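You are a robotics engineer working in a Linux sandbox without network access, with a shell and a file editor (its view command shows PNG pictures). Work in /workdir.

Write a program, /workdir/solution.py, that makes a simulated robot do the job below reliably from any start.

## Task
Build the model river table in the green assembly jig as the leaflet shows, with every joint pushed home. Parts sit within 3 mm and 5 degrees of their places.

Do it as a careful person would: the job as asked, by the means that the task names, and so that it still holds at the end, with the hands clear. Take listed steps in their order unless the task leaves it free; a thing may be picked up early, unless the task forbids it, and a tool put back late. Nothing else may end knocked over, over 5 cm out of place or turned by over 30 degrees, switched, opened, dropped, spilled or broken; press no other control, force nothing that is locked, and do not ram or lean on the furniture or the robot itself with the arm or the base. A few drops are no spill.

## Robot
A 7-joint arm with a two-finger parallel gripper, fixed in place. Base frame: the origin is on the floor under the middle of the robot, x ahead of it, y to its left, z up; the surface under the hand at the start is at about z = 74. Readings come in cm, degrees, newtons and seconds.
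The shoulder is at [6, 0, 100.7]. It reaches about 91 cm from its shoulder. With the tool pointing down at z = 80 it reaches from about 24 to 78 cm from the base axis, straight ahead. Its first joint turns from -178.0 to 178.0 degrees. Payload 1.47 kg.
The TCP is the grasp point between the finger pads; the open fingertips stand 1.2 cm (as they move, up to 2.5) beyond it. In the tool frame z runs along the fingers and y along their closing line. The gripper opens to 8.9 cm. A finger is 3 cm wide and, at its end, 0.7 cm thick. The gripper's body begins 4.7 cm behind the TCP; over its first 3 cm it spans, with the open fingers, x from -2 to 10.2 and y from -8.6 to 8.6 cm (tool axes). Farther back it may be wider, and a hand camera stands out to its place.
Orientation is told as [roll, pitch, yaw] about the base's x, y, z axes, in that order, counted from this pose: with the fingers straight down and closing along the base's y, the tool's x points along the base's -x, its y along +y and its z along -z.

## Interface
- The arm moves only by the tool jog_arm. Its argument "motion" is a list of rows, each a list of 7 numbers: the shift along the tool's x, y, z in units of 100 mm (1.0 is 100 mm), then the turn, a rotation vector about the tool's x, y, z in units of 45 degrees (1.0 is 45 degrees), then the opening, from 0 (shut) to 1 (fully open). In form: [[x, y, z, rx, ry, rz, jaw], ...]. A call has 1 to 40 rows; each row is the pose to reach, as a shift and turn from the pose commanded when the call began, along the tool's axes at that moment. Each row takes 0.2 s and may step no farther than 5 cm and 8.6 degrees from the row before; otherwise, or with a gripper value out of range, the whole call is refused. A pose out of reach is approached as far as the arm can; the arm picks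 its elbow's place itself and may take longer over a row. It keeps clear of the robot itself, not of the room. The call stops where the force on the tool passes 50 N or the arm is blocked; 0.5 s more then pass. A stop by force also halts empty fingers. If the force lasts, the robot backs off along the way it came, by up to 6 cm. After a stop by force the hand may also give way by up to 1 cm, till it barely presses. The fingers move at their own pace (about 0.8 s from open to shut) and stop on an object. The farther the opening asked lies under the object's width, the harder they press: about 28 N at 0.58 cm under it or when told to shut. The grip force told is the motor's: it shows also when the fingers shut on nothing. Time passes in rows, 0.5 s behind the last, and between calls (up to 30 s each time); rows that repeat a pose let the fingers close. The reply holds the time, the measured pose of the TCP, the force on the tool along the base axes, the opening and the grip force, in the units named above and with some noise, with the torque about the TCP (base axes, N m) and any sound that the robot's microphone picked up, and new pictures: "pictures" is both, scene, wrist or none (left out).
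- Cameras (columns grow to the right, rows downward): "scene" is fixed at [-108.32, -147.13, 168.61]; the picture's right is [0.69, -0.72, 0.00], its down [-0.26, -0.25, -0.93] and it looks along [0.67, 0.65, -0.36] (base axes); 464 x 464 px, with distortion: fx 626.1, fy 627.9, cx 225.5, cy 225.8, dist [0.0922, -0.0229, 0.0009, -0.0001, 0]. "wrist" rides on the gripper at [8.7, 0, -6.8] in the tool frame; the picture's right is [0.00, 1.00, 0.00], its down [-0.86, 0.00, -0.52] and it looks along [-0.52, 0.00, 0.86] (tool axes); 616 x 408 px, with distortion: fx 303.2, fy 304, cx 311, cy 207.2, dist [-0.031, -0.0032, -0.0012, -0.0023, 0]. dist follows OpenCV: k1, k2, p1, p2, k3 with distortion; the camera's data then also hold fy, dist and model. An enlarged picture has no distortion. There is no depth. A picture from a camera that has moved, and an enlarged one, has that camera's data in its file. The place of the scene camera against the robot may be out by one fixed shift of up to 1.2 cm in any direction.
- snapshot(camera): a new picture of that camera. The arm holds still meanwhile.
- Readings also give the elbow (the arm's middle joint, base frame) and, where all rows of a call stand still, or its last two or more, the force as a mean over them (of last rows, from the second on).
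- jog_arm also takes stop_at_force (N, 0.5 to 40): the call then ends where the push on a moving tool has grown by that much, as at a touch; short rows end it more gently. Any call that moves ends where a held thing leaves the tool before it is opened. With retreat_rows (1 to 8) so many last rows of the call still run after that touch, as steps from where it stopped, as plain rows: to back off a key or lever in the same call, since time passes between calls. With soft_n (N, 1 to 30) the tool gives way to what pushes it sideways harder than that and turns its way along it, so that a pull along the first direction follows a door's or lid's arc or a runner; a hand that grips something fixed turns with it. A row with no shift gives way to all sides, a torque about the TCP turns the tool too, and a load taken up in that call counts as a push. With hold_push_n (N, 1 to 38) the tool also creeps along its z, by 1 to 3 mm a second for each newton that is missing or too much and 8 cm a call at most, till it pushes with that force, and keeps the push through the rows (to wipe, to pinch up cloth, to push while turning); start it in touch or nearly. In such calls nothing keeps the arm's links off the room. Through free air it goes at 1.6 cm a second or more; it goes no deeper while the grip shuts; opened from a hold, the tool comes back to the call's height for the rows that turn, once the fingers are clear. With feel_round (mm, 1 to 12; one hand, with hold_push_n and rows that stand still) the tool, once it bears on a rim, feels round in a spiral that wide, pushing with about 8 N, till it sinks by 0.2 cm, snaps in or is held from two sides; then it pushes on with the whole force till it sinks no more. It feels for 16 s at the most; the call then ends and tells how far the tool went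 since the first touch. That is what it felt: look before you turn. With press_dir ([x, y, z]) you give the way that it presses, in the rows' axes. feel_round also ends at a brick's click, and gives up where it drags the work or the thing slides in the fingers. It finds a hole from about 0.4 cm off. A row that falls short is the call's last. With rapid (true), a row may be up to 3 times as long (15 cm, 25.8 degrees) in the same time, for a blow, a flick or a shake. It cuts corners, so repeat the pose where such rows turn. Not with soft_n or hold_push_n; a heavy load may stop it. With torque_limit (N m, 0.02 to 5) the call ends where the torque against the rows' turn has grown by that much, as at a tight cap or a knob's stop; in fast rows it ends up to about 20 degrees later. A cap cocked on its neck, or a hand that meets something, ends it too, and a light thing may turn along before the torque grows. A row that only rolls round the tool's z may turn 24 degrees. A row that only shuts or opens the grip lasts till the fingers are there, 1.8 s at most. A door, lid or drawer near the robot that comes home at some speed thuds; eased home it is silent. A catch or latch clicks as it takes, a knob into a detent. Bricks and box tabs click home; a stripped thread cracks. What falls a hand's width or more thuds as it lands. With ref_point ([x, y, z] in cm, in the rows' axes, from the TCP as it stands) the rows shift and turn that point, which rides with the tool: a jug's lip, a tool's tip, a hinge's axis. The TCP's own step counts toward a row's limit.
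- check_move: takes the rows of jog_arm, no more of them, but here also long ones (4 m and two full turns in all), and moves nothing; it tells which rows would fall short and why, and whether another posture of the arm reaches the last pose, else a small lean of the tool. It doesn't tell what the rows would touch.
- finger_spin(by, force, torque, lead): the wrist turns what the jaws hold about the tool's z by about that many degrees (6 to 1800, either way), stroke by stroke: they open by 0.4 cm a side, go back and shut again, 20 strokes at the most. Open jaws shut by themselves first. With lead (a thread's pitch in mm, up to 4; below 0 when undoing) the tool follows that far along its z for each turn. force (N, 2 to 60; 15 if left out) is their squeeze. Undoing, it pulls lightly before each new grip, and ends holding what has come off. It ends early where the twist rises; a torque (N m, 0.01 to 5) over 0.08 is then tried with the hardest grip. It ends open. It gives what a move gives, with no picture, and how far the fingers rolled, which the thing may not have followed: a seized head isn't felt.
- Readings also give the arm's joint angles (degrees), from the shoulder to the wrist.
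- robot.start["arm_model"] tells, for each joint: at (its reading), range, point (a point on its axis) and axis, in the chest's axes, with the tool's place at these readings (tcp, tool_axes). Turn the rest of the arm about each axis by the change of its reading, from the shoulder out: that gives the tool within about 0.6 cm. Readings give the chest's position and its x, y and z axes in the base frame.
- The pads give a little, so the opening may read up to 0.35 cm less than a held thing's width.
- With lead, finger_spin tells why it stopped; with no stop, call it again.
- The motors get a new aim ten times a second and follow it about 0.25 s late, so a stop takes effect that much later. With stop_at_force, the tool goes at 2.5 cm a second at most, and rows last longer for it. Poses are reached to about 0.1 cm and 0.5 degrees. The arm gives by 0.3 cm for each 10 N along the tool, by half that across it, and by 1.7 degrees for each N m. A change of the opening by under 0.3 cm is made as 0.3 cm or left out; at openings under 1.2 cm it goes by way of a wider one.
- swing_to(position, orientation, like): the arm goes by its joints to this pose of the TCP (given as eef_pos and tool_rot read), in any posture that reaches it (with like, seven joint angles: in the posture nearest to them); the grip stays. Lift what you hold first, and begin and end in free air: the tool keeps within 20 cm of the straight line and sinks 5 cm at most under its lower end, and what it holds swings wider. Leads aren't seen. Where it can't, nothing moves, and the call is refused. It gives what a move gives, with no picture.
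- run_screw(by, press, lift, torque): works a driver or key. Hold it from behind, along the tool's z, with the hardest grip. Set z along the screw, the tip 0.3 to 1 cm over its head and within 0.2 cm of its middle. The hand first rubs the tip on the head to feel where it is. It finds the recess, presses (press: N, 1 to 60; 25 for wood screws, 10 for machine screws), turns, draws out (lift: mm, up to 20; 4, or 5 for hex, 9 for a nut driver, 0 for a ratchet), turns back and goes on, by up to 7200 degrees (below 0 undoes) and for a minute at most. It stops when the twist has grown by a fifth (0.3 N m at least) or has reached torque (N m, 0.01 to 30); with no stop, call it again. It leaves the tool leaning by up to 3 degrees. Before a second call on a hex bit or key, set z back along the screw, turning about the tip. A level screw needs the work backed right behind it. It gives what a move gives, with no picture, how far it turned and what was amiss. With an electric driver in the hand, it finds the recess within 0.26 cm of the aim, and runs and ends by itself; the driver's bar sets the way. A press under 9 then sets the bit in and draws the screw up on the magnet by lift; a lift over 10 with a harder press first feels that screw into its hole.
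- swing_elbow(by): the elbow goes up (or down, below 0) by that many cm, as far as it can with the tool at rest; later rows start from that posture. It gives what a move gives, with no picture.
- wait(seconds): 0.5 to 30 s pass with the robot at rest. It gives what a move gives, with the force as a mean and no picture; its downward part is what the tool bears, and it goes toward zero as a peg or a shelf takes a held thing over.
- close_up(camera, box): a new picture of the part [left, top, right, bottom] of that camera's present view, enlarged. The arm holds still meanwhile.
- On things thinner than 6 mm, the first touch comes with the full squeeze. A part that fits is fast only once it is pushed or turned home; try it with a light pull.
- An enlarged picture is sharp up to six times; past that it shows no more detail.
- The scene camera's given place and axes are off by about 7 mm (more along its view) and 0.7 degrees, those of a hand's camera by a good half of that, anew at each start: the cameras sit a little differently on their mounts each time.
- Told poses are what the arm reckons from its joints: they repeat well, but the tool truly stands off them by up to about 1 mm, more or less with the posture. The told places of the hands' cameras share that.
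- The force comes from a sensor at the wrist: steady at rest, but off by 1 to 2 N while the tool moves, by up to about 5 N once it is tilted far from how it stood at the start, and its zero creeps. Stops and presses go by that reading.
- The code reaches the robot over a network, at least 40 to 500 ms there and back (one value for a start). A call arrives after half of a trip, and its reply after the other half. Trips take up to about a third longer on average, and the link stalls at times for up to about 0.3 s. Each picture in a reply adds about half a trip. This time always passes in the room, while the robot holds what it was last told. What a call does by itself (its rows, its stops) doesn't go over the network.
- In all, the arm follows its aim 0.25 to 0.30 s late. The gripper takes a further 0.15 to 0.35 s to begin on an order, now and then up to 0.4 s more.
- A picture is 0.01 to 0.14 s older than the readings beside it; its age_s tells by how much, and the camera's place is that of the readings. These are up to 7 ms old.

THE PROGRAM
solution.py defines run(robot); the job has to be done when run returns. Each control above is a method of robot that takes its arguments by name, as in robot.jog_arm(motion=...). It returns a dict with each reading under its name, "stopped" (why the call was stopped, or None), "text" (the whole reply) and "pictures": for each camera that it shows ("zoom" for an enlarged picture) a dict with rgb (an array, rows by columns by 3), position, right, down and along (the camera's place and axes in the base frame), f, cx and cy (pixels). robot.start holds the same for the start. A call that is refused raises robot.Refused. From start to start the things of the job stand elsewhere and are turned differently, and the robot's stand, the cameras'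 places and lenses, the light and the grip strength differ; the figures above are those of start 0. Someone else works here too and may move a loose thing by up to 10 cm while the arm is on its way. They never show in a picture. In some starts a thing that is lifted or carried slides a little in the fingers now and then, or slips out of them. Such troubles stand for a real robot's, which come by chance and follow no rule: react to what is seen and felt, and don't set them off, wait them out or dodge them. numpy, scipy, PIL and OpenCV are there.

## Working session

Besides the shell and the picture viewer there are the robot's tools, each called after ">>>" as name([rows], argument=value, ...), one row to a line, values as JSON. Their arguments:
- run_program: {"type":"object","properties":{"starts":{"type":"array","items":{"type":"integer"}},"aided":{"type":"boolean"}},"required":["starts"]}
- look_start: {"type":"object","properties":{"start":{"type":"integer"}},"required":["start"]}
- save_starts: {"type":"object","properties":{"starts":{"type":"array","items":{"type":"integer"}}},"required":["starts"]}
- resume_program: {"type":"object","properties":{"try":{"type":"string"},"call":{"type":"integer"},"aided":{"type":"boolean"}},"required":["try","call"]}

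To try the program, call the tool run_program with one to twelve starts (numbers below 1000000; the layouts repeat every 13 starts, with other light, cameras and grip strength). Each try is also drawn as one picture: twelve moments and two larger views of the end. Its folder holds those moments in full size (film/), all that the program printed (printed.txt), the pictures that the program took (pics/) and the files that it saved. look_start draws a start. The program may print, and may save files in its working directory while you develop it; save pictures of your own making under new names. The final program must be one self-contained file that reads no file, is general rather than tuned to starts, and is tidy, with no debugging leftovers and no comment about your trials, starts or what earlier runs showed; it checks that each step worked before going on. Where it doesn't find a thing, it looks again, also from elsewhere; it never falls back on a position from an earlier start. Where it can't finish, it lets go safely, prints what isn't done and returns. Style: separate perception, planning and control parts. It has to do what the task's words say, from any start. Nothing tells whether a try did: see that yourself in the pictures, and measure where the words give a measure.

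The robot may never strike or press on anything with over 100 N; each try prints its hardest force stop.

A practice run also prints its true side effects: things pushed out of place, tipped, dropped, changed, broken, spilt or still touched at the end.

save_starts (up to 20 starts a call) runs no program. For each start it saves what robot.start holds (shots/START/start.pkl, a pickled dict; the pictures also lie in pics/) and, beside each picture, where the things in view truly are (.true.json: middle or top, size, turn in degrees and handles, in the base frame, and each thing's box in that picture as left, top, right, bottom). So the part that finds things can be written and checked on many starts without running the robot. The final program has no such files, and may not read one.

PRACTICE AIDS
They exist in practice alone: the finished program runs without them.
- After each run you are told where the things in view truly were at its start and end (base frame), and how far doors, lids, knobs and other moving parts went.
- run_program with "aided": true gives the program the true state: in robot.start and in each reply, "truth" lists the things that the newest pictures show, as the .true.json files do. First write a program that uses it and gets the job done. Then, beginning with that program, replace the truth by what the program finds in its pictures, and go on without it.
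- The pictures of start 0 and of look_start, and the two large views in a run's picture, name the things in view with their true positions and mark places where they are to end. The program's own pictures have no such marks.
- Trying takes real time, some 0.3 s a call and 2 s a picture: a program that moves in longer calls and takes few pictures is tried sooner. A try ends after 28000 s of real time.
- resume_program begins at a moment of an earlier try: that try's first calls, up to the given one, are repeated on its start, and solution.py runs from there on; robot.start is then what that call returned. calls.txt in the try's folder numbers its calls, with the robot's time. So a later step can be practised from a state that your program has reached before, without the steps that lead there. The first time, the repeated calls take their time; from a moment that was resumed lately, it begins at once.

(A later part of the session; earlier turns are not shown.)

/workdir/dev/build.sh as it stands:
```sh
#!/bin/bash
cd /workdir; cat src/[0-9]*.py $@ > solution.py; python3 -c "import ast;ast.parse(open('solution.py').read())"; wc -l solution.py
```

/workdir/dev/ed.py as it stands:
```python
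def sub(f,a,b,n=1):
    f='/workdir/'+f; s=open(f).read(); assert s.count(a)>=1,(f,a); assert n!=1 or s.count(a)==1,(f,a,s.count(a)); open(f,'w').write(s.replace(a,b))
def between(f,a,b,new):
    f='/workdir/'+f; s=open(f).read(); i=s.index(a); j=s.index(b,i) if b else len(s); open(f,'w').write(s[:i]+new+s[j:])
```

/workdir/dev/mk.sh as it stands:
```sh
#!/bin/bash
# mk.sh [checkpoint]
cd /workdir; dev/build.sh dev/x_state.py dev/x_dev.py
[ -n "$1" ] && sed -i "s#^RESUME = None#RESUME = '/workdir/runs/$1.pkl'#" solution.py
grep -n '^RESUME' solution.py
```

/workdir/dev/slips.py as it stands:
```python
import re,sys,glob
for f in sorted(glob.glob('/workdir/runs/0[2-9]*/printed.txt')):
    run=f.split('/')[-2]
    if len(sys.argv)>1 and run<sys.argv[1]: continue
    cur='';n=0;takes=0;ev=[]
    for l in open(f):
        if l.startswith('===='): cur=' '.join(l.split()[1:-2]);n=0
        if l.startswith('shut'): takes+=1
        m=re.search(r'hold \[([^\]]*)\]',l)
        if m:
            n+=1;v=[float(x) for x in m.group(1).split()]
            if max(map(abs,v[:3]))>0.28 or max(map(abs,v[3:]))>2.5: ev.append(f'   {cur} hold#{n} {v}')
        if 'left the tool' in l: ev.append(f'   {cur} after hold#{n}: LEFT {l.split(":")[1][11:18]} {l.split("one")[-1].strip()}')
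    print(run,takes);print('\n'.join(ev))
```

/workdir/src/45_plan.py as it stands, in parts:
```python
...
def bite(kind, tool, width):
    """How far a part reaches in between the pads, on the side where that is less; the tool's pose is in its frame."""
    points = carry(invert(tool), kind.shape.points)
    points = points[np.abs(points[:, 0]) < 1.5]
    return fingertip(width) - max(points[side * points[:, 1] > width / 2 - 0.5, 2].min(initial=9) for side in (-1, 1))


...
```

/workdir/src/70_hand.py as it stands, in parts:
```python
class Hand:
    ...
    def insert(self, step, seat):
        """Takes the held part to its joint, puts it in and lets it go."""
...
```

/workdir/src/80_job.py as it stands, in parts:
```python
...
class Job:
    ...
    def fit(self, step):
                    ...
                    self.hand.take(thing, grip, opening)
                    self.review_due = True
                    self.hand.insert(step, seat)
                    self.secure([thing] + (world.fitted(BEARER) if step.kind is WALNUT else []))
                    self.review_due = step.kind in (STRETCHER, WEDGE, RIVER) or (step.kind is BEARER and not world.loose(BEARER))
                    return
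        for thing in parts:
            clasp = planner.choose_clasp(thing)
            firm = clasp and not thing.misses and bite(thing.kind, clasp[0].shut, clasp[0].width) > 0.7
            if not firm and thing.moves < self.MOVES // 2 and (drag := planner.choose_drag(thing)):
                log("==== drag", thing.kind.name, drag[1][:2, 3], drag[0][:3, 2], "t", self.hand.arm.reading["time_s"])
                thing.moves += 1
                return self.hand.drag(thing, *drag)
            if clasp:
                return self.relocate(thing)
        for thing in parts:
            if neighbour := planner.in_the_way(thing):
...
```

```bash
cd /workdir && python3 - <<'E'
import sys; sys.path.insert(0,'dev')
from ed import *
sub('src/80_job.py', "bite(thing.kind, clasp[0].shut, clasp[0].width) > 0.7", "bite(thing.kind, clasp[0].shut, clasp[0].width) > min(0.7, 0.6 * thing.kind.shape.size.min())")
E
dev/mk.sh 033_start16/c0406; cat dev/dropsim.py
```

```text
2471 solution.py
2458:RESUME = '/workdir/runs/033_start16/c0406.pkl'
from plansim import *
import plansim
def trial(seed,verb=False):
    rng=np.random.default_rng(seed); s=int(rng.choice([0,1,2,6,7,8,9,11,3,10])); k=int(rng.integers(13))
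    j=job(s); w=j.world
    for step in w.steps[:k]:
        t=w.loose(step.kind)[0]; t.step=step; t.seat=t.pose=w.seats(step)[0]
    if k==11: w.set_lean(-4)
    kind=w.steps[k].kind; t=w.loose(kind)[0]
    atts=[turn(x=90),turn(x=-90)]+([turn(x=180),turn()] if kind not in(LEG,WEDGE) else [])
    if kind in (WALNUT,RIVER): atts=[turn(x=180),turn()]
    if kind is BEARER: atts=[turn(x=90),turn(x=-90),turn()]
    a=int(rng.integers(len(atts))); start=t.middle
    while True:
        u=rng.random(); p=start*(1-u)+w.jig.middle*u+rng.normal(size=3)*4
        pose=on_bench(kind,turn(z=rng.random()*360)@atts[a],p)
        for lift in (0,0.9):
            b=kind.shape.boxes.at(shift(z=lift)@pose)
            if b.gap_to(Boxes.joined(x.boxes for x in w.others(t)))>-0.02: break
        else: continue
        break
    t.pose=shift(z=lift)@pose; p0=t.pose
    plansim.VERB=verb; t0=time.time(); ok=True; n=len(w.open_steps())
    try:
        while t.seat is None and j.advance(): pass
    except Trouble as e: ok=str(e)
    print(seed,'lay',s,'k',k,kind.name,'up',p0[2,:3].round(),'gap',round(kind.shape.boxes.at(p0).gap_to(w.jig.boxes,30),1),ok,'moves',t.moves,'drags',getattr(j.hand,'drags',0),[(x.kind.name,x.moves) for x in w.things if x.moves and x is not t],round(time.time()-t0),flush=True)
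    return j,t,p0
if __name__=='__main__':
    for seed in range(int(sys.argv[1]),int(sys.argv[2])): trial(seed,len(sys.argv)>3)
```

>>> resume_program(try="033_start16", call=406)

```text
start 16: the program ran to its end; ended at 2334 s after 1038 calls; force stops 0; side effects: none; picture: runs/034_start16/film.png
truly, at the start (base frame, cm): table foot middle [59.3, 19.5, 75.3], turned -41.0 degrees; table leg middle [67.5, 18.6, 80.5], turned -42.0 degrees; tusk wedge middle [75.2, 11.7, 77.4], turned -42.0 degrees; top bearer middle [70.7, -1.4, 75.6], turned 32.0 degrees; walnut top half middle [33.5, 41.2, 74.8], turned -135.0 degrees; table foot middle [31.4, 17.8, 75.3], turned 83.0 degrees; table leg middle [71.2, 15.2, 80.5], turned -42.0 degrees; tusk wedge middle [78.5, 8.8, 77.4], turned -42.0 degrees; top bearer middle [85.3, 1.2, 75.6], turned 125.0 degrees; walnut top half middle [19.0, 60.7, 74.8], turned 46.0 degrees; foot rail middle [43.6, 20.0, 75.0], turned 135.0 degrees; slotted stretcher middle [47.0, 4.0, 75.1], turned 146.0 degrees; resin river middle [27.0, 52.4, 74.8], turned 49.0 degrees
truly, at the end (base frame, cm): table foot middle [41.1, 37.9, 76.2], turned 135.0 degrees; table leg middle [54.5, 24.4, 81.9], turned -45.0 degrees; tusk wedge middle [55.4, 23.6, 82.1], turned 135.0 degrees; top bearer middle [54.5, 24.4, 87.6], turned 135.0 degrees; walnut top half middle [50.9, 34.1, 88.4], turned -45.0 degrees; table foot middle [54.5, 24.4, 76.2], turned 135.0 degrees; table leg middle [41.1, 37.9, 81.9], turned -45.0 degrees; tusk wedge middle [40.4, 38.8, 82.0], turned -45.0 degrees; top bearer middle [41.2, 37.8, 87.6], turned -45.0 degrees; walnut top half middle [44.8, 28.1, 88.4], turned 135.0 degrees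; foot rail middle [47.8, 31.1, 76.4], turned 135.0 degrees; slotted stretcher middle [47.9, 31.2, 81.6], turned 135.0 degrees; resin river middle [47.9, 31.1, 88.4], turned -45.0 degrees
k91] inspect bearer [ 0.06  0.01 -0.04  0.12  0.38  0.21] 0.62 0.36 85.0 0.02
[k92] inspect bearer [ 0.07  0.1  -0.05 -0.21 -0.6  -0.68] 0.63 0.43 91.6 0.01
[k93] inspect walnut half [ 0.07  0.07 -0.01 -0.82 -0.1  -0.4 ] 0.63 0.51 405.75 0.01
[k94] inspect walnut half [ 0.06 -0.02 -0.03  0.79 -0.02 -0.25] 0.56 0.44 379.25 0.01
[c1288]
==== step 12 river t 2064.0
[k95] sight river [ 0.   -0.02 -0.05 -0.08  0.    0.03] 0.86 0.8
at grip river 0.0 5.86 True [-0.04  0.02 -0.03  0.   -0.12 -0.03] 0.89 0.57 [ 0.07  0.01 -0.06  0.64  0.2   0.04]
shut 4.28 4.26 26.6 [-1.1, -0.5, 0.4]
[k96] hold [-0.03  0.01  0.01  0.01 -0.01 -0.07] 0.77 0.72
[k97] hold [-0.02  0.    0.02 -0.06  0.06  0.06] 0.89 0.72
hover (0, 0) [ 0.   -0.03  0.01  0.15 -0.1   0.16]
down -0.06 [ 0.02 -0.01 -0.06  0.15 -0.1   0.16] [-1.1, -0.5, -1.6]
[k98] inspect river [ 0.1   0.04 -0.11 -0.52 -0.02 -0.55] 0.88 0.79 133.5 0.01
[c1338]
[k99] inspect foot [ 0.04 -0.   -0.03 -0.36  0.05  0.17] 0.81 0.71 88.4 0.01
[k100] inspect foot [ 0.02  0.05 -0.04 -0.11 -0.22 -0.15] 0.81 0.71 51.6 0.04
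[k101] inspect foot rail [ 0.02  0.05 -0.02  1.02 -0.11 -0.19] 0.75 0.52 58.0 0.03
doubt leg [ 0.05  0.   -0.04 -0.17  0.03  0.98] 0.79 0.69 11.4 [0.06 0.07 0.15 1.15 1.01 0.6 ]
[k102] inspect leg [ 0.03  0.03 -0.05  0.37  0.03  0.34] 0.72 0.6 100.8 0.02
doubt leg [-0.12  0.02 -0.04 -0.01  0.14  0.02] 0.93 0.86 8.0 [0.07 0.08 0.15 1.17 1.08 1.09]
[k103] inspect leg [ 0.02  0.07 -0.01  0.26  0.02  0.1 ] 0.84 0.57 100.2 0.02
[k104] inspect stretcher [ 0.01  0.1   0.01  0.05  0.16 -0.06] 0.97 0.77 29.0 0.03
doubt wedge [ 0.07 -0.13 -0.1   0.05  0.92 -0.45] 0.0 0.0 0.0 [0.15 0.15 0.15 1.5  1.5  1.5 ]
[k105] inspect wedge [-0.15  0.16 -0.1  -0.58 -0.97 -0.29] 0.87 0.73 22.4 0.03
doubt wedge [ 0.03  0.14 -0.16  0.16  1.27 -0.43] 0.0 0.0 0.0 [0.15 0.15 0.15 1.5  1.5  1.5 ]
[k106] inspect wedge [ 0.08  0.17 -0.15 -0.44  0.7  -0.76] 0.76 0.62 26.5 0.02
[k107] inspect bearer [-0.05  0.04  0.03  0.79  0.55  0.59] 0.63 0.45 37.4 0.04
doubt bearer [-0.16  0.14  0.01  0.41  1.06  0.15] 0.75 0.4 23.8 [0.02 0.18 0.08 1.84 0.87 1.69]
[k108] inspect bearer [ 0.07  0.06  0.02  0.08  0.19 -0.36] 0.62 0.47 95.4 0.07
[k109] inspect walnut half [ 0.07  0.03 -0.02 -0.31 -0.18 -0.31] 0.74 0.49 251.75 0.01
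[k110] inspect walnut half [ 0.05  0.05 -0.05 -0.01 -0.1  -0.28] 0.75 0.51 327.0 0.01
[k111] inspect river [ 0.08  0.05 -0.07  0.1  -0.15 -0.46] 0.79 0.67 207.5 0.02
[c1440]
The table is built, and every part was seen in its seat.
cpu 251
```

```bash
cd /workdir && head -70 runs/034_start16/printed.txt | cut -c1-200; grep -c Setback runs/034_start16/printed.txt; python3 dev/slips.py 034
```

```text
==== relocate leg t 615.9
[k1] sight leg [-0.02  0.01  0.04  0.24  0.12  0.55] 0.83 0.62
clasp 7.34 3.0 [-0.44  0.61 -0.66] [ 2.38 -2.13 12.69]
at grip leg 7.34 3.0 True [ 0.01  0.01 -0.02  0.09 -0.18  0.09] 0.83 0.52 [ 0.05 -0.01 -0.04 -0.16 -0.08 -0.23]
shut 1.43 1.4 27.0 [0.0, -1.1, 0.2]
stopped: stopped in row 4: the held thing left the tool; the commanded pose is now the measured one 0.3 0.22 [0.1, -0.8, 0.2] 0.0
Setback: the leg slipped out of the fingers.
[c425]
loose slotted block 0.81 0.74 255.0 0.12
[k2] search leg 5 [np.float32(0.96)] [0.74 0.52 0.23 0.17 0.16 0.14 0.13 0.13]
[k3] found [ 57.31  38.45  75.33 -39.69  91.82 -87.64] [-0.17 -0.98  0.05] 0.79 0.68
[c477]
==== relocate leg t 749.3
[k4] sight leg [ 0.    0.1  -0.    0.04  0.14  1.02] 0.81 0.58
clasp 8.44 3.0 [-0.49  0.48 -0.73] [ 2.   -2.97 11.67]
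at grip leg 8.44 3.0 True [ 0.02  0.03 -0.01  0.06 -0.15  0.03] 0.65 0.54 [-0.01 -0.07 -0.03 -0.33 -0.15 -0.8 ]
shut 1.4 1.4 26.5 [0.2, -0.8, 0.4]
[k5] hold [-0.08 -0.06 -0.03 -0.09 -0.14  0.54] 0.75 0.71
spot [  31.     20.     74.     -0.     -0.   -112.89]
[k6] hold [-0.15 -0.02  0.08 -0.02  3.9  -0.03] 0.73 0.64
stopped: stopped in row 12: the force on the tool changed by as much as was asked; the commanded pose now lies on the row's line, as far along as the tool got 0.22 0.12 [-0.2, -0.1, -0.4] 1.4
[c509]
==== step 4 leg t 812.7
[k7] sight leg [ 0.04 -0.1   0.01  0.   -0.03  0.11] 0.77 0.56
at grip leg 0.0 2.8 True [ 0.02 -0.01 -0.01  0.1  -0.07  0.11] 0.75 0.47 [ 0.03 -0.02 -0.01  0.06 -0.15 -0.14]
shut 1.2 1.2 26.7 [0.0, -0.4, 0.2]
[k8] hold [ 0.02 -0.01  0.02  0.06 -0.03  0.02] 0.78 0.6
[k9] hold [-0.01 -0.01  0.    0.11  0.01  0.08] 0.78 0.6
hover (0, 0) [-0.08 -0.    0.01 -0.05  0.37 -0.04]
stopped: stopped in row 12: the force on the tool changed by as much as was asked; the commanded pose now lies on the row's line, as far along as the tool got 1.38 0.17 [0.0, -0.7, -0.4] 1.2
down 1.2 [-0.05 -0.03  1.4  -0.15  0.17 -0.04] [-0.3, -0.4, -0.4]
[k10] hold [-0.    0.    0.   -0.03 -0.02  0.07] 0.82 0.61
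[k11] hold [ 0.   -0.   -0.    0.01  0.01  0.01] 0.77 0.6
hover (0, 0) [-0.02 -0.    0.07 -0.03  0.17 -0.13]
down 0.03 [-0.06 -0.04  0.23 -0.03  0.07 -0.13] [-0.7, -1.0, 3.0]
spread [ -9.63   0.05   1.29   0.26   0.   -90.19] [1.0, -1.2, -0.2]
[k12] inspect leg [-0.11  0.04  0.03 -0.19 -0.12 -0.17] 0.69 0.55 243.4 0.01
[c570]
==== step 5 stretcher t 894.0
[k13] sight stretcher [ 0.    0.01 -0.06 -0.    0.02 -0.02] 0.95 0.75
at grip stretcher 0.0 4.0 True [-0.04  0.04 -0.03 -0.   -0.12 -0.17] 0.96 0.73 [-0.01  0.   -0.03 -0.22  0.19  0.01]
shut 2.41 2.4 26.7 [-0.1, -0.3, 0.1]
[k14] hold [-0.04  0.03 -0.01 -0.01  0.03 -0.08] 0.97 0.9
[k15] hold [-0.01 -0.   -0.01  0.    0.03 -0.  ] 0.96 0.92
hover (0, 0) [-0.03  0.01 -0.   -0.11  0.11  0.12]
down -0.03 [-0.01 -0.    0.17 -0.11  0.01  0.05] [-0.8, -0.6, 2.2]
spread [ -0.01   0.     5.53  -0.01  -0.17 179.88] [-0.4, -0.1, 0.2]
[k16] inspect stretcher [ 0.01  0.03 -0.04 -1.11 -0.03 -0.09] 0.9 0.8 190.6 0.02
[c623]
[k17] inspect foot [ 0.06  0.01 -0.03  0.   -0.19  0.1 ] 0.81 0.74 109.6 0.01
[k18] inspect foot [-0.03  0.06 -0.03 -0.03 -0.06  0.01] 0.84 0.69 85.0 0.02
[k19] inspect foot rail [ 0.    0.04 -0.03 -0.1   0.11 -0.21] 0.87 0.63 265.8 0.01
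[k20] inspect leg [ 0.11 -0.    0.    0.07 -0.03  0.1 ] 0.7 0.61 224.2 0.01
[k21] inspect leg [-0.07  0.07 -0.   -0.07  0.15  0.13] 0.68 0.57 232.0 0.01
[k22] inspect stretcher [ 0.06  0.06 -0.01  0.19  0.05 -0.16] 0.73 0.49 260.2 0.01
[c652]
==== step 6 wedge t 1011.3
[k23] sight wedge [ 0.05 -0.02 -0.    0.08 -0.12 -0.07] 0.94 0.83
at grip wedge 0.0 2.3 True [ 0.02  0.01  0.01  0.08  0.12 -0.21] 0.72 0.26 [-0.01 -0.08 -0.01 -0.95  0.07 -0.14]
shut 0.73 0.7 26.8 [-0.2, -0.1, 0.0]
[k24] hold [ 0.02  0.01  0.01 -0.04  0.01 -0.04] 0.93 0.9
[k25] hold [ 0.   -0.    0.01  0.01 -0.01  0.01] 0.92 0.86
trim [0.05 0.02]
wedge over -0.08 0 [  10.62    0.02    8.23   -5.33   -0.94 -179.92] [0.1, -0.3, 0.3]
wedge down True [  10.62    0.01    5.26   -5.49   -0.94 -179.91] [-0.4, -0.1, 0.4]
doubt wedge [ 0.    0.04  0.33  0.55 -0.54 -0.1 ] 0.59 0.46 25.2 [0.03 0.03 0.03 0.87 0.91 1.06]
[k26] inspect wedge [ 0.03 -0.01  0.29 -1.33  0.52 -0.04] 0.68 0.47 43.5 0.04
pressed 0.29 -0.28 [-0.3, -0.3, 0.3]
[k27] inspect wedge [ 0.01 -0.01 -0.08 -1.    0.51 -0.04] 0.58 0.2 23.6 0.04
[c726]
2
034_start16 12
   relocate leg after hold#0: LEFT  row 4 0.3 0.22 [0.1, -0.8, 0.2] 0.0
   relocate leg hold#2 [-0.15, -0.02, 0.08, -0.02, 3.9, -0.03]
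   step 10 walnut half hold#2 [0.73, -0.02, 0.46, -0.02, -5.12, 0.16]
   step 12 river after hold#1: LEFT  row 3 17.42 40.33 [-0.8, -0.4, 0.4] 1.43
```

View /workdir/runs/034_start16/film.png

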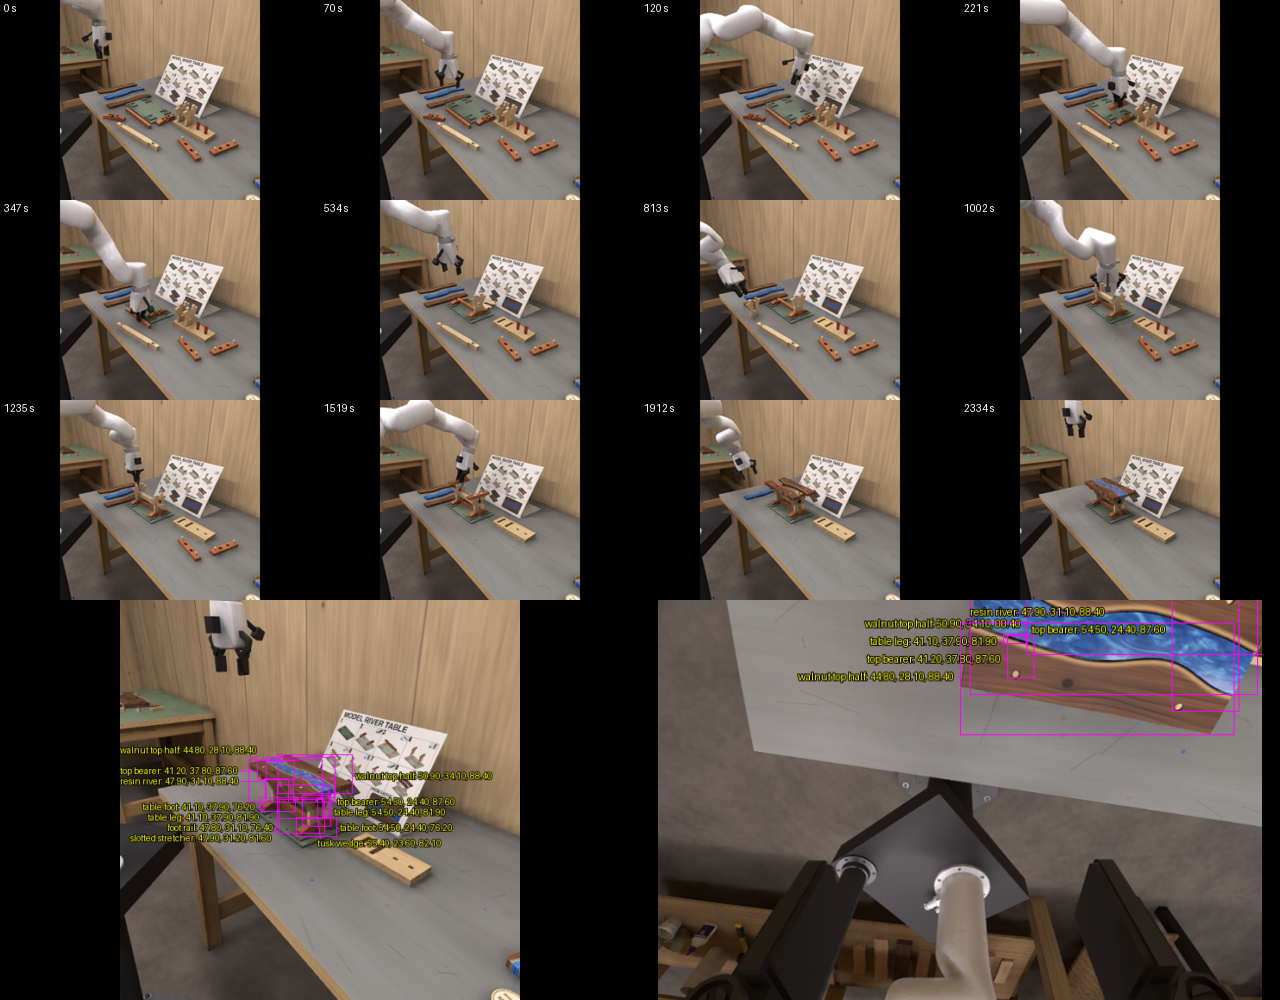

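```bash
cd /workdir && grep -n -A14 "step 12" runs/034_start16/printed.txt | head -40 | cut -c1-220; grep -n -A16 "step 10" runs/034_start16/printed.txt | cut -c1-200; ls -l --time-style=full-iso runs/034_start16/c*.pkl | awk '{print $7,$9}'; uptime; du -sh runs; df -h . | tail -1
```

```text
167:==== step 12 river t 1795.7
168-[k79] sight river [ 0.06  0.07 -0.06  0.   -0.03  0.01] 0.87 0.78
169-at grip river 0.0 5.86 True [ 0.   -0.05 -0.02  0.1  -0.02  0.17] 0.89 0.6 [-0.07 -0.04 -0.06 -0.67 -0.21  0.06]
170-shut 4.28 4.26 26.6 [-0.7, -0.5, 0.6]
171-[k80] hold [-0.03 -0.04  0.    0.05  0.   -0.1 ] 0.74 0.68
172-stopped: stopped in row 3: the held thing left the tool; the commanded pose is now the measured one 17.42 40.33 [-0.8, -0.4, 0.4] 1.43
173-Setback: the river slipped out of the fingers.
174-[c1163]
175-[k81] search river 6 [np.float32(0.92)] [0.92 0.92 0.92 0.92 0.29 0.26 0.22]
176-[k82] found [  26.85   52.34   74.8     0.07   -0.08 -132.57] [-0.  0.  1.] 0.82 0.68
177-[c1217]
178-lean 0.0 [0.5  0.75] [0.45 0.34 0.53 0.07 0.04]
179-[k83] inspect foot [ 0.03  0.01 -0.05 -0.21  0.17  0.01] 0.86 0.78 65.0 0.01
180-doubt foot [-0.07  0.   -0.05  0.18 -0.04 -0.04] 0.84 0.74 32.0 [0.01 0.04 0.07 0.65 0.78 0.53]
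181-[k84] inspect foot [-0.03  0.03 -0.01 -0.14 -0.26 -0.01] 0.79 0.62 153.8 0.01
--
195:==== step 12 river t 2064.0
196-[k95] sight river [ 0.   -0.02 -0.05 -0.08  0.    0.03] 0.86 0.8
197-at grip river 0.0 5.86 True [-0.04  0.02 -0.03  0.   -0.12 -0.03] 0.89 0.57 [ 0.07  0.01 -0.06  0.64  0.2   0.04]
198-shut 4.28 4.26 26.6 [-1.1, -0.5, 0.4]
199-[k96] hold [-0.03  0.01  0.01  0.01 -0.01 -0.07] 0.77 0.72
200-[k97] hold [-0.02  0.    0.02 -0.06  0.06  0.06] 0.89 0.72
201-hover (0, 0) [ 0.   -0.03  0.01  0.15 -0.1   0.16]
202-down -0.06 [ 0.02 -0.01 -0.06  0.15 -0.1   0.16] [-1.1, -0.5, -1.6]
203-[k98] inspect river [ 0.1   0.04 -0.11 -0.52 -0.02 -0.55] 0.88 0.79 133.5 0.01
204-[c1338]
205-[k99] inspect foot [ 0.04 -0.   -0.03 -0.36  0.05  0.17] 0.81 0.71 88.4 0.01
206-[k100] inspect foot [ 0.02  0.05 -0.04 -0.11 -0.22 -0.15] 0.81 0.71 51.6 0.04
207-[k101] inspect foot rail [ 0.02  0.05 -0.02  1.02 -0.11 -0.19] 0.75 0.52 58.0 0.03
208-doubt leg [ 0.05  0.   -0.04 -0.17  0.03  0.98] 0.79 0.69 11.4 [0.06 0.07 0.15 1.15 1.01 0.6 ]
209-[k102] inspect leg [ 0.03  0.03 -0.05  0.37  0.03  0.34] 0.72 0.6 100.8 0.02
141:==== step 10 walnut half t 1583.8
142-[k67] sight walnut half [-0.04  0.01  0.12  0.01 -0.04  0.06] 0.92 0.87
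143-at grip walnut half 0.0 5.97 True [ 0.03 -0.04 -0.03  0.   -0.1   0.09] 0.75 0.62 [-0.09 -0.03  0.01 -0.27 -0.27  0.04]
144-shut 4.96 4.97 26.8 [-1.0, -0.3, 0.7]
145-[k68] hold [ 0.   -0.05 -0.03  0.03  0.05  0.09] 0.89 0.83
146-[k69] hold [ 0.73 -0.02  0.46 -0.02 -5.12  0.16] 0.97 0.94
147-hover (0, 0) [ 0.    0.01 -0.06 -0.2  -0.18 -0.09]
148-down -0.04 [-0.03  0.06  0.   -0.2  -0.18 -0.09] [-1.1, -0.5, -0.9]
149-lean -3.92 [-4.03 -3.81] [0.56 0.66 0.07 0.64 0.07]
150-[k70] inspect walnut half [ 0.08  0.05 -0.02 -1.06 -0.25 -0.57] 0.61 0.5 379.0 0.01
151-[k71] inspect bearer [ 0.08 -0.05  0.01 -0.28  0.35 -0.06] 0.65 0.51 362.8 0.01
152-[k72] inspect bearer [ 0.06  0.04 -0.04  0.01 -0.4  -0.73] 0.64 0.47 325.6 0.01
153-[c1074]
154-==== step 11 walnut half t 1691.1
155-[k73] sight walnut half [ 0.08  0.05 -0.05  0.   -0.03  0.11] 0.9 0.86
156-at grip walnut half 0.0 6.57 True [-0.01 -0.01 -0.    0.2  -0.03 -0.01] 0.86 0.66 [-0.   -0.01  0.07 -0.12 -0.05 -0.02]
157-shut 4.96 4.97 26.7 [-1.0, -0.4, 0.6]
03:22:46.426004956 runs/034_start16/c0425.pkl
03:24:02.854834684 runs/034_start16/c0477.pkl
03:24:55.048566458 runs/034_start16/c0509.pkl
03:26:12.880570179 runs/034_start16/c0570.pkl
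03:27:11.798220341 runs/034_start16/c0623.pkl
03:28:02.004758185 runs/034_start16/c0652.pkl
03:29:42.476580199 runs/034_start16/c0726.pkl
03:30:31.174520235 runs/034_start16/c0759.pkl
03:33:08.960590070 runs/034_start16/c0851.pkl
03:34:04.033889509 runs/034_start16/c0879.pkl
03:35:34.138123865 runs/034_start16/c0929.pkl
03:37:12.851441019 runs/034_start16/c0981.pkl
03:38:25.955778633 runs/034_start16/c1009.pkl
03:41:16.289068899 runs/034_start16/c1074.pkl
03:43:41.086827784 runs/034_start16/c1140.pkl
03:44:24.236438552 runs/034_start16/c1163.pkl
03:46:26.854562817 runs/034_start16/c1217.pkl
03:49:10.616009270 runs/034_start16/c1288.pkl
03:50:28.794591855 runs/034_start16/c1338.pkl
03:52:58.873970990 runs/034_start16/c1440.pkl
 03:55:54 up 10:16,  0 users,  load average: 0.53, 0.28, 0.23
8.0G	runs
/dev/vda        252G  9.5G   72G  12% /
```

```bash
cd /workdir && grep -c "spot None" runs/0[23]*/printed.txt | grep -v ":0"; for r in runs/03*; do echo $r $(ls $r/pics | grep -c png) $(wc -l < $r/calls.txt) $(grep -c "==== relocate" $r/printed.txt); done; cat dev/plansim.py; tail -5 runs/034_start16/calls.txt | cut -c1-200
```

```text
runs/029_start4/printed.txt:2
runs/030_start17 612 1687 8
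runs/030_start23 444 1257 2
runs/033_start16 203 570 4
runs/033_start18 448 1240 3
runs/033_start19 407 1114 0
runs/034_start16 378 1444 2
# planning-only simulation of the job
from lib import *
import traceback
VERB=False
def log(*a):
    if VERB and (str(a[0]).startswith('====') or a[0] in('spot','clasp')): print('  ',*a)
def keep(*a): pass
def checkpoint(j): pass
import lib
lib.log=log; lib.keep=keep; lib.checkpoint=checkpoint
class FArm(Arm):
    def __init__(s,k): s.kinematics=k; s.aim=shift(45,-10,110)@turn(z=90)@FINGERS_DOWN; s.opening=FULL_GAP; s.reading={'time_s':0,'gripper_force':0,'contact_force':0}; s.w=0; s.bad=0
    pose=property(lambda s:s.aim)
    gap=property(lambda s:max(s.opening,s.w))
    def send(s,poses,**o):
        for p in poses[-1:]:
            if s.kinematics.posture(p) is None: s.bad+=1; print('   UNREACHABLE',twist_of(p))
        s.aim=poses[-1]; return True
    def swing(s,g): s.aim=g; return True
    def raise_elbow(s,a): return True
class FEye:
    def look(s): return None
    def photograph(s,*a,**k): return []
class FHand(Hand):
    def measure_hold(s): return True
    def take(s,thing,grip,opening): s.arm.w=0; so=s.arm.set_opening; s.arm.set_opening=lambda g:(setattr(s.arm,'w',grip.width if g==0 else 0),so(g)); Hand.take(s,thing,grip,opening); del s.arm.set_opening
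    def drag(s,thing,tool,way):
        s.arm.set_opening(0); s.travel(shift(z=1.5)@tool); s.arm.aim=shift(z=3)@way@tool; thing.pose=way@thing.pose
        f=squared(thing.kind,thing.pose,2,30)
        if f is not None and thing.kind.shape.boxes.at(f).gap_to(Boxes.joined(x.boxes for x in s.world.others(thing)))>0: thing.pose=f
        s.drags=getattr(s,'drags',0)+1
    def release(s): s.arm.w=0; return Hand.release(s)
    def start_wedge(s,step,seat):
        Hand.start_wedge(s,step,seat); return True
def okfit(thing,*a,**k): return Fit(thing.pose if thing.seat is None else thing.seat,1,1,100,np.zeros(6))
lib.refit=okfit; lib.fit_loose=okfit; lib.fit_in_place=okfit
class FScout(Scout):
    def search(s,thing): thing.lost=False
    def measure_lean(s,shots):
        w=s.world
        w.set_lean((-4 if w.fitted(WALNUT)[0].step.seat[1,3]>0 else 4) if len(w.fitted(WALNUT))==1 else 0)
def job(s):
    w,pl=true_world(s); j=Job.__new__(Job); j.world=w; j.planner=pl; j.hand=FHand(FArm(pl.kinematics),FEye(),pl); j.scout=FScout(j.hand); j.review_due=False; j.SETBACKS=1
    return j
if __name__=='__main__':
    for s in map(int,sys.argv[1:]):
        t=time.time(); j=job(s); r=j.build()
        print(s,r,[(x.kind.name,x.moves) for x in j.world.things if x.moves],round(time.time()-t),flush=True)
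1440 2314.1 s close_up
1441 2329.8 s jog_arm
1442 2332.3 s jog_arm
1443 2333.3 s swing_to
1444 2334.2 s jog_arm
```

```bash
cd /workdir && python3 dev/slips.py | cut -c1-170
```

```text
020_start5 2

021_start5 7

022_start11 0

023_start11 0

024_start1 2

024_start2 13

025_start1 14
   step 7 wedge hold#3 [-0.4, -0.03, 0.39, 0.06, -3.52, -0.0]
025_start3 13
   step 1 foot hold#2 [-0.09, 0.01, 0.09, 0.03, 2.71, -0.01]
026_start7 7

027_start7 7
   relocate wedge after hold#1: LEFT  row 5 12.85 57.8 [-0.3, 1.4, -0.4] 0.0
028_start7 1

029_start12 14

029_start4 14
   step 0 foot hold#1 [0.01, 0.02, 1.23, -0.09, 0.13, -0.08]
   step 4 leg hold#2 [0.03, -0.0, 0.52, 0.01, -0.08, -0.11]
   step 6 wedge hold#2 [0.0, -0.01, 0.34, 0.03, 0.01, 0.02]
   relocate bearer after hold#1: LEFT  row 12 0.14 0.15 [0.2, 0.1, 0.3] 0.0
030_start17 23
   relocate bearer after hold#1: LEFT  row 9 10.12 32.01 [-0.1, 0.4, 0.2] 0.0
   step 3 leg after hold#0: LEFT  row 4 0.05 0.08 [0.1, -0.1, -0.2] 4.08
   step 4 leg after hold#1: LEFT  row 5 11.02 44.32 [-0.4, 0.4, -0.2] 0.0
   relocate leg after hold#1: LEFT  row 7 2.97 49.35 [-0.3, 0.2, 0.1] 0.0
030_start23 16
   relocate bearer hold#1 [0.29, 0.01, 0.12, 0.16, 0.16, -0.39]
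033_start16 9
   relocate walnut half hold#2 [0.21, -0.02, 0.14, -0.22, -4.98, -0.49]
   step 4 leg hold#1 [-0.05, 0.05, 1.07, 0.35, -0.02, 0.14]
   step 4 leg after hold#1: LEFT  row 11 3.86 18.49 [0.4, 0.0, 0.1] 0.0
   relocate leg after hold#0: LEFT  row 1 3.2 3.8 [0.1, 0.2, 0.5] 0.0
033_start18 16
   relocate foot hold#1 [0.42, -0.15, 0.38, -1.09, 0.53, 0.71]
033_start19 13

034_start16 12
   relocate leg after hold#0: LEFT  row 4 0.3 0.22 [0.1, -0.8, 0.2] 0.0
   relocate leg hold#2 [-0.15, -0.02, 0.08, -0.02, 3.9, -0.03]
   step 10 walnut half hold#2 [0.73, -0.02, 0.46, -0.02, -5.12, 0.16]
   step 12 river after hold#1: LEFT  row 3 17.42 40.33 [-0.8, -0.4, 0.4] 1.43
```

```bash
cd /workdir && dev/mk.sh
```

```text
2471 solution.py
2458:RESUME = None
```

>>> run_program(starts=[21,22])

```text
start 21: the program ran to its end; ended at 1627 s after 1135 calls; force stops 0; side effects: none; picture: runs/035_start21/film.png
truly, at the start (base frame, cm): table foot middle [68.3, 11.7, 75.3], turned -31.0 degrees; table leg middle [57.1, 39.5, 80.5], turned -47.0 degrees; tusk wedge middle [64.2, 32.0, 77.4], turned -47.0 degrees; top bearer middle [41.0, 13.2, 75.6], turned -47.0 degrees; walnut top half middle [13.0, 61.8, 74.8], turned 45.0 degrees; table foot middle [44.9, 33.4, 75.3], turned -15.0 degrees; table leg middle [60.5, 35.9, 80.5], turned -47.0 degrees; tusk wedge middle [67.2, 28.8, 77.4], turned -47.0 degrees; top bearer middle [57.6, 14.7, 75.6], turned 151.0 degrees; walnut top half middle [-1.0, 74.8, 74.8], turned 51.0 degrees; foot rail middle [24.1, 34.5, 75.0], turned 139.0 degrees; slotted stretcher middle [21.0, 29.3, 75.1], turned -44.0 degrees; resin river middle [7.4, 68.5, 74.8], turned 47.0 degrees
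truly, at the end (base frame, cm): table foot middle [23.4, 55.6, 76.2], turned 135.0 degrees; table leg middle [23.4, 55.6, 81.9], turned -45.0 degrees; tusk wedge middle [37.8, 41.4, 82.1], turned 135.0 degrees; top bearer middle [36.9, 42.1, 87.6], turned 135.0 degrees; walnut top half middle [33.1, 51.9, 88.4], turned -45.0 degrees; table foot middle [36.9, 42.1, 76.2], turned 135.0 degrees; table leg middle [36.9, 42.2, 81.9], turned -45.0 degrees; tusk wedge middle [22.6, 56.4, 82.0], turned -45.0 degrees; top bearer middle [23.4, 55.6, 87.6], turned -45.0 degrees; walnut top half middle [27.1, 45.8, 88.4], turned 135.0 degrees; foot rail middle [30.2, 48.8, 76.4], turned -45.0 degrees; slotted stretcher middle [30.2, 48.9, 81.6], turned 135.0 degrees; resin river middle [30.0, 48.9, 88.4], turned -45.0 degrees
.65] 0.92 0.8
hover (0, -0.1) [-0.02  0.04 -0.03  0.13  0.11 -0.03]
down -0.04 [-0.   -0.05  0.01  0.03  0.01 -0.06] [0.2, 0.9, -0.6]
lean 0.0 [-0.19 -0.09] [0.57 0.32 0.56 0.12 0.04]
[k95] inspect walnut half [-0.04  0.01 -0.05 -0.02  0.16  0.04] 0.66 0.49 497.0 0.01
[k96] inspect bearer [-0.06  0.05 -0.06 -0.24  0.77  0.38] 0.73 0.54 78.6 0.01
[k97] inspect bearer [-0.08  0.03 -0.02 -0.12 -0.24 -0.27] 0.67 0.36 118.0 0.01
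[c989]
==== step 12 river t 1404.0
[k98] sight river [ 0.1  -0.08 -0.06  0.01 -0.    0.04] 0.85 0.78
at grip river 0.0 5.86 True [-0.02 -0.01 -0.01  0.01  0.1  -0.2 ] 0.93 0.77 [ 0.07  0.02 -0.07  0.8   0.05 -0.09]
shut 4.28 4.26 27.6 [0.1, 0.3, 0.6]
[k99] hold [-0.05 -0.01  0.01 -0.    0.02 -0.03] 0.87 0.73
[k100] hold [-0.03  0.    0.01 -0.02  0.06 -0.06] 0.82 0.69
hover (0, 0) [-0.02 -0.03 -0.04  0.08  0.09  0.02]
down -0.0 [-0.02  0.   -0.    0.08  0.09  0.02] [-0.1, 0.6, -1.4]
[k101] inspect river [-0.18  0.03 -0.05 -0.61  0.12 -0.29] 0.89 0.79 129.5 0.02
[c1044]
[k102] inspect foot [-0.01  0.07 -0.01  0.3   0.06 -0.16] 0.81 0.71 88.4 0.02
[k103] inspect foot [-0.04  0.03 -0.01 -0.01 -0.14 -0.01] 0.83 0.75 120.2 0.01
[k104] inspect foot rail [-0.01  0.05  0.04  1.04 -0.   -0.04] 0.84 0.52 84.2 0.01
doubt leg [ 0.14  0.02 -0.05  0.09 -0.23 -0.45] 0.97 0.9 14.6 [0.05 0.06 0.15 0.97 0.88 0.34]
[k105] inspect leg [-0.04  0.11  0.01  0.1  -0.28 -0.38] 0.8 0.59 106.6 0.01
doubt leg [ 0.07  0.03  0.01 -0.11  0.13 -0.64] 0.9 0.81 19.4 [0.05 0.06 0.08 1.01 0.82 0.48]
[k106] inspect leg [-0.03  0.06 -0.06  0.27  0.09 -0.17] 0.82 0.67 103.2 0.02
[k107] inspect stretcher [-0.02  0.08  0.02 -0.11 -0.03  0.17] 0.9 0.66 33.0 0.03
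doubt wedge [ 0.08 -0.19 -0.11 -1.15  1.32 -1.09] 0.0 0.0 0.0 [0.15 0.15 0.15 1.5  1.5  1.5 ]
[k108] inspect wedge [-0.13  0.17 -0.07  0.89 -1.13 -1.04] 0.62 0.34 26.7 0.02
doubt wedge [ 0.   -0.01 -0.07 -0.28  0.77 -0.64] 0.0 0.0 0.0 [0.15 0.15 0.15 1.5  1.5  1.5 ]
[k109] inspect wedge [ 0.08  0.05 -0.13 -0.06  0.42 -0.47] 0.67 0.46 14.0 0.06
[k110] inspect bearer [-0.04  0.09  0.    0.02  0.57  0.08] 0.69 0.45 25.2 0.03
[k111] inspect bearer [-0.01  0.06  0.01  0.65 -0.83 -0.18] 0.55 0.32 45.4 0.04
[k112] inspect walnut half [-0.09  0.   -0.03 -0.37  0.1   0.11] 0.76 0.62 206.0 0.01
[k113] inspect walnut half [-0.03  0.05 -0.04  0.04  0.15 -0.02] 0.75 0.46 325.0 0.01
[k114] inspect river [-0.13 -0.01 -0.06  0.11  0.13 -0.31] 0.88 0.72 185.75 0.01
[c1130]
The table is built, and every part was seen in its seat.
cpu 201

start 22: the program ran to its end; ended at 2263 s after 1177 calls; force stops 0; side effects: none; picture: runs/035_start22/film.png
truly, at the start (base frame, cm): table foot middle [48.3, -16.4, 75.3], turned 81.0 degrees; table leg middle [59.6, -23.2, 80.5], turned -90.0 degrees; tusk wedge middle [59.7, -33.5, 77.4], turned -90.0 degrees; top bearer middle [41.1, -23.5, 75.6], turned -96.0 degrees; walnut top half middle [48.3, 25.2, 74.8], turned 0.0 degrees; table foot middle [63.3, 1.5, 75.3], turned 35.0 degrees; table leg middle [59.7, -28.2, 80.5], turned -90.0 degrees; tusk wedge middle [59.7, -37.9, 77.4], turned -90.0 degrees; top bearer middle [32.4, -40.7, 75.6], turned 151.0 degrees; walnut top half middle [50.0, 46.9, 74.8], turned 0.0 degrees; foot rail middle [40.8, 6.8, 75.0], turned -97.0 degrees; slotted stretcher middle [33.5, 3.7, 75.1], turned -97.0 degrees; resin river middle [50.7, 34.2, 74.8], turned 5.0 degrees
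truly, at the end (base frame, cm): table foot middle [50.8, -6.3, 76.2], turned 90.0 degrees; table leg middle [50.8, 12.8, 81.9], turned 90.0 degrees; tusk wedge middle [50.8, -7.4, 82.2], turned 90.0 degrees; top bearer middle [50.8, -6.2, 87.6], turned -90.0 degrees; walnut top half middle [55.0, 3.3, 88.4], turned -90.0 degrees; table foot middle [50.8, 12.8, 76.2], turned 90.0 degrees; table leg middle [50.9, -6.3, 81.9], turned 90.0 degrees; tusk wedge middle [50.8, 13.9, 82.2], turned -90.0 degrees; top bearer middle [50.8, 12.8, 87.6], turned -90.0 degrees; walnut top half middle [46.5, 3.2, 88.4], turned 90.0 degrees; foot rail middle [50.8, 3.2, 76.4], turned 90.0 degrees; slotted stretcher middle [50.8, 3.2, 81.6], turned 90.0 degrees; resin river middle [50.5, 34.3, 74.8], turned 7.0 degrees
lasp 5.13 6.26 [ 0.51  0.15 -0.85] [-0.39 -0.08  3.67]
at grip river 5.13 6.26 True [ 0.05  0.01 -0.05  0.28  0.1   0.13] 0.89 0.66 [ 0.11  0.02 -0.03  0.21  0.1   0.14]
shut 4.23 4.26 27.5 [1.2, -0.6, -0.7]
[k101] hold [-0.   -0.01  0.   -0.01 -0.05  0.1 ] 0.82 0.6
spot None
[k102] hold [ 0.01 -0.01  0.01 -0.04  0.    0.18] 0.83 0.65
stopped: stopped in row 12: the force on the tool changed by as much as was asked; the commanded pose now lies on the row's line, as far along as the tool got 0.21 0.32 [1.3, -0.4, -1.2] 4.23
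[c1075]
==== relocate river t 2066.4
[k103] sight river [-0.05 -0.04 -0.01  0.    0.01 -0.05] 0.86 0.61
clasp 5.13 6.26 [ 0.51  0.15 -0.85] [-0.39 -0.08  3.67]
at grip river 5.13 6.26 True [-0.04  0.01  0.02  0.04  0.1  -0.25] 0.87 0.76 [ 0.2   0.04 -0.02  0.01  0.07  0.1 ]
shut 4.23 4.26 27.7 [1.4, -0.6, -0.8]
[k104] hold [-0.02 -0.01 -0.01  0.01 -0.09  0.34] 0.82 0.6
spot None
[k105] hold [-0.   -0.01 -0.   -0.04  0.02  0.15] 0.82 0.6
stopped: stopped in row 12: the force on the tool changed by as much as was asked; the commanded pose now lies on the row's line, as far along as the tool got 0.24 0.22 [1.0, -1.0, -1.3] 4.23
[c1109]
==== relocate river t 2139.4
[k106] sight river [-0.03  0.01  0.01 -0.   -0.    0.29] 0.85 0.6
clasp 5.13 6.26 [ 0.51  0.15 -0.85] [-0.39 -0.08  3.67]
at grip river 5.13 6.26 True [-0.02 -0.01 -0.02  0.1   0.2  -0.01] 0.86 0.72 [ 0.16  0.03 -0.02  0.04  0.04  0.06]
shut 4.23 4.26 27.8 [1.1, -0.6, -1.0]
[k107] hold [-0.02 -0.01 -0.01 -0.06 -0.04  0.12] 0.82 0.64
spot None
[k108] hold [ 0.   -0.01  0.   -0.05  0.02  0.19] 0.8 0.6
stopped: stopped in row 12: the force on the tool changed by as much as was asked; the commanded pose now lies on the row's line, as far along as the tool got 0.23 0.33 [1.3, -0.7, -2.1] 4.23
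[c1143]
==== relocate river t 2212.9
[k109] sight river [-0.01  0.03 -0.01  0.    0.01  0.36] 0.85 0.62
Setback: the river can't be brought to where it can be taken.
[c1152]
==== relocate river t 2222.9
[k110] sight river [-0.02  0.03 -0.01 -0.    0.   -0.01] 0.87 0.66
Setback: the river can't be brought to where it can be taken.
[c1159]
==== relocate river t 2232.4
[k111] sight river [ 0.06 -0.01  0.02  0.   -0.01 -0.01] 0.83 0.63
Setback: the river can't be brought to where it can be taken.
[c1166]
==== relocate river t 2241.5
[k112] sight river [-0.03 -0.01  0.02 -0.   -0.02  0.02] 0.86 0.65
Setback: the river can't be brought to where it can be taken.
[c1173]
Not done: fitting a river
cpu 358
```

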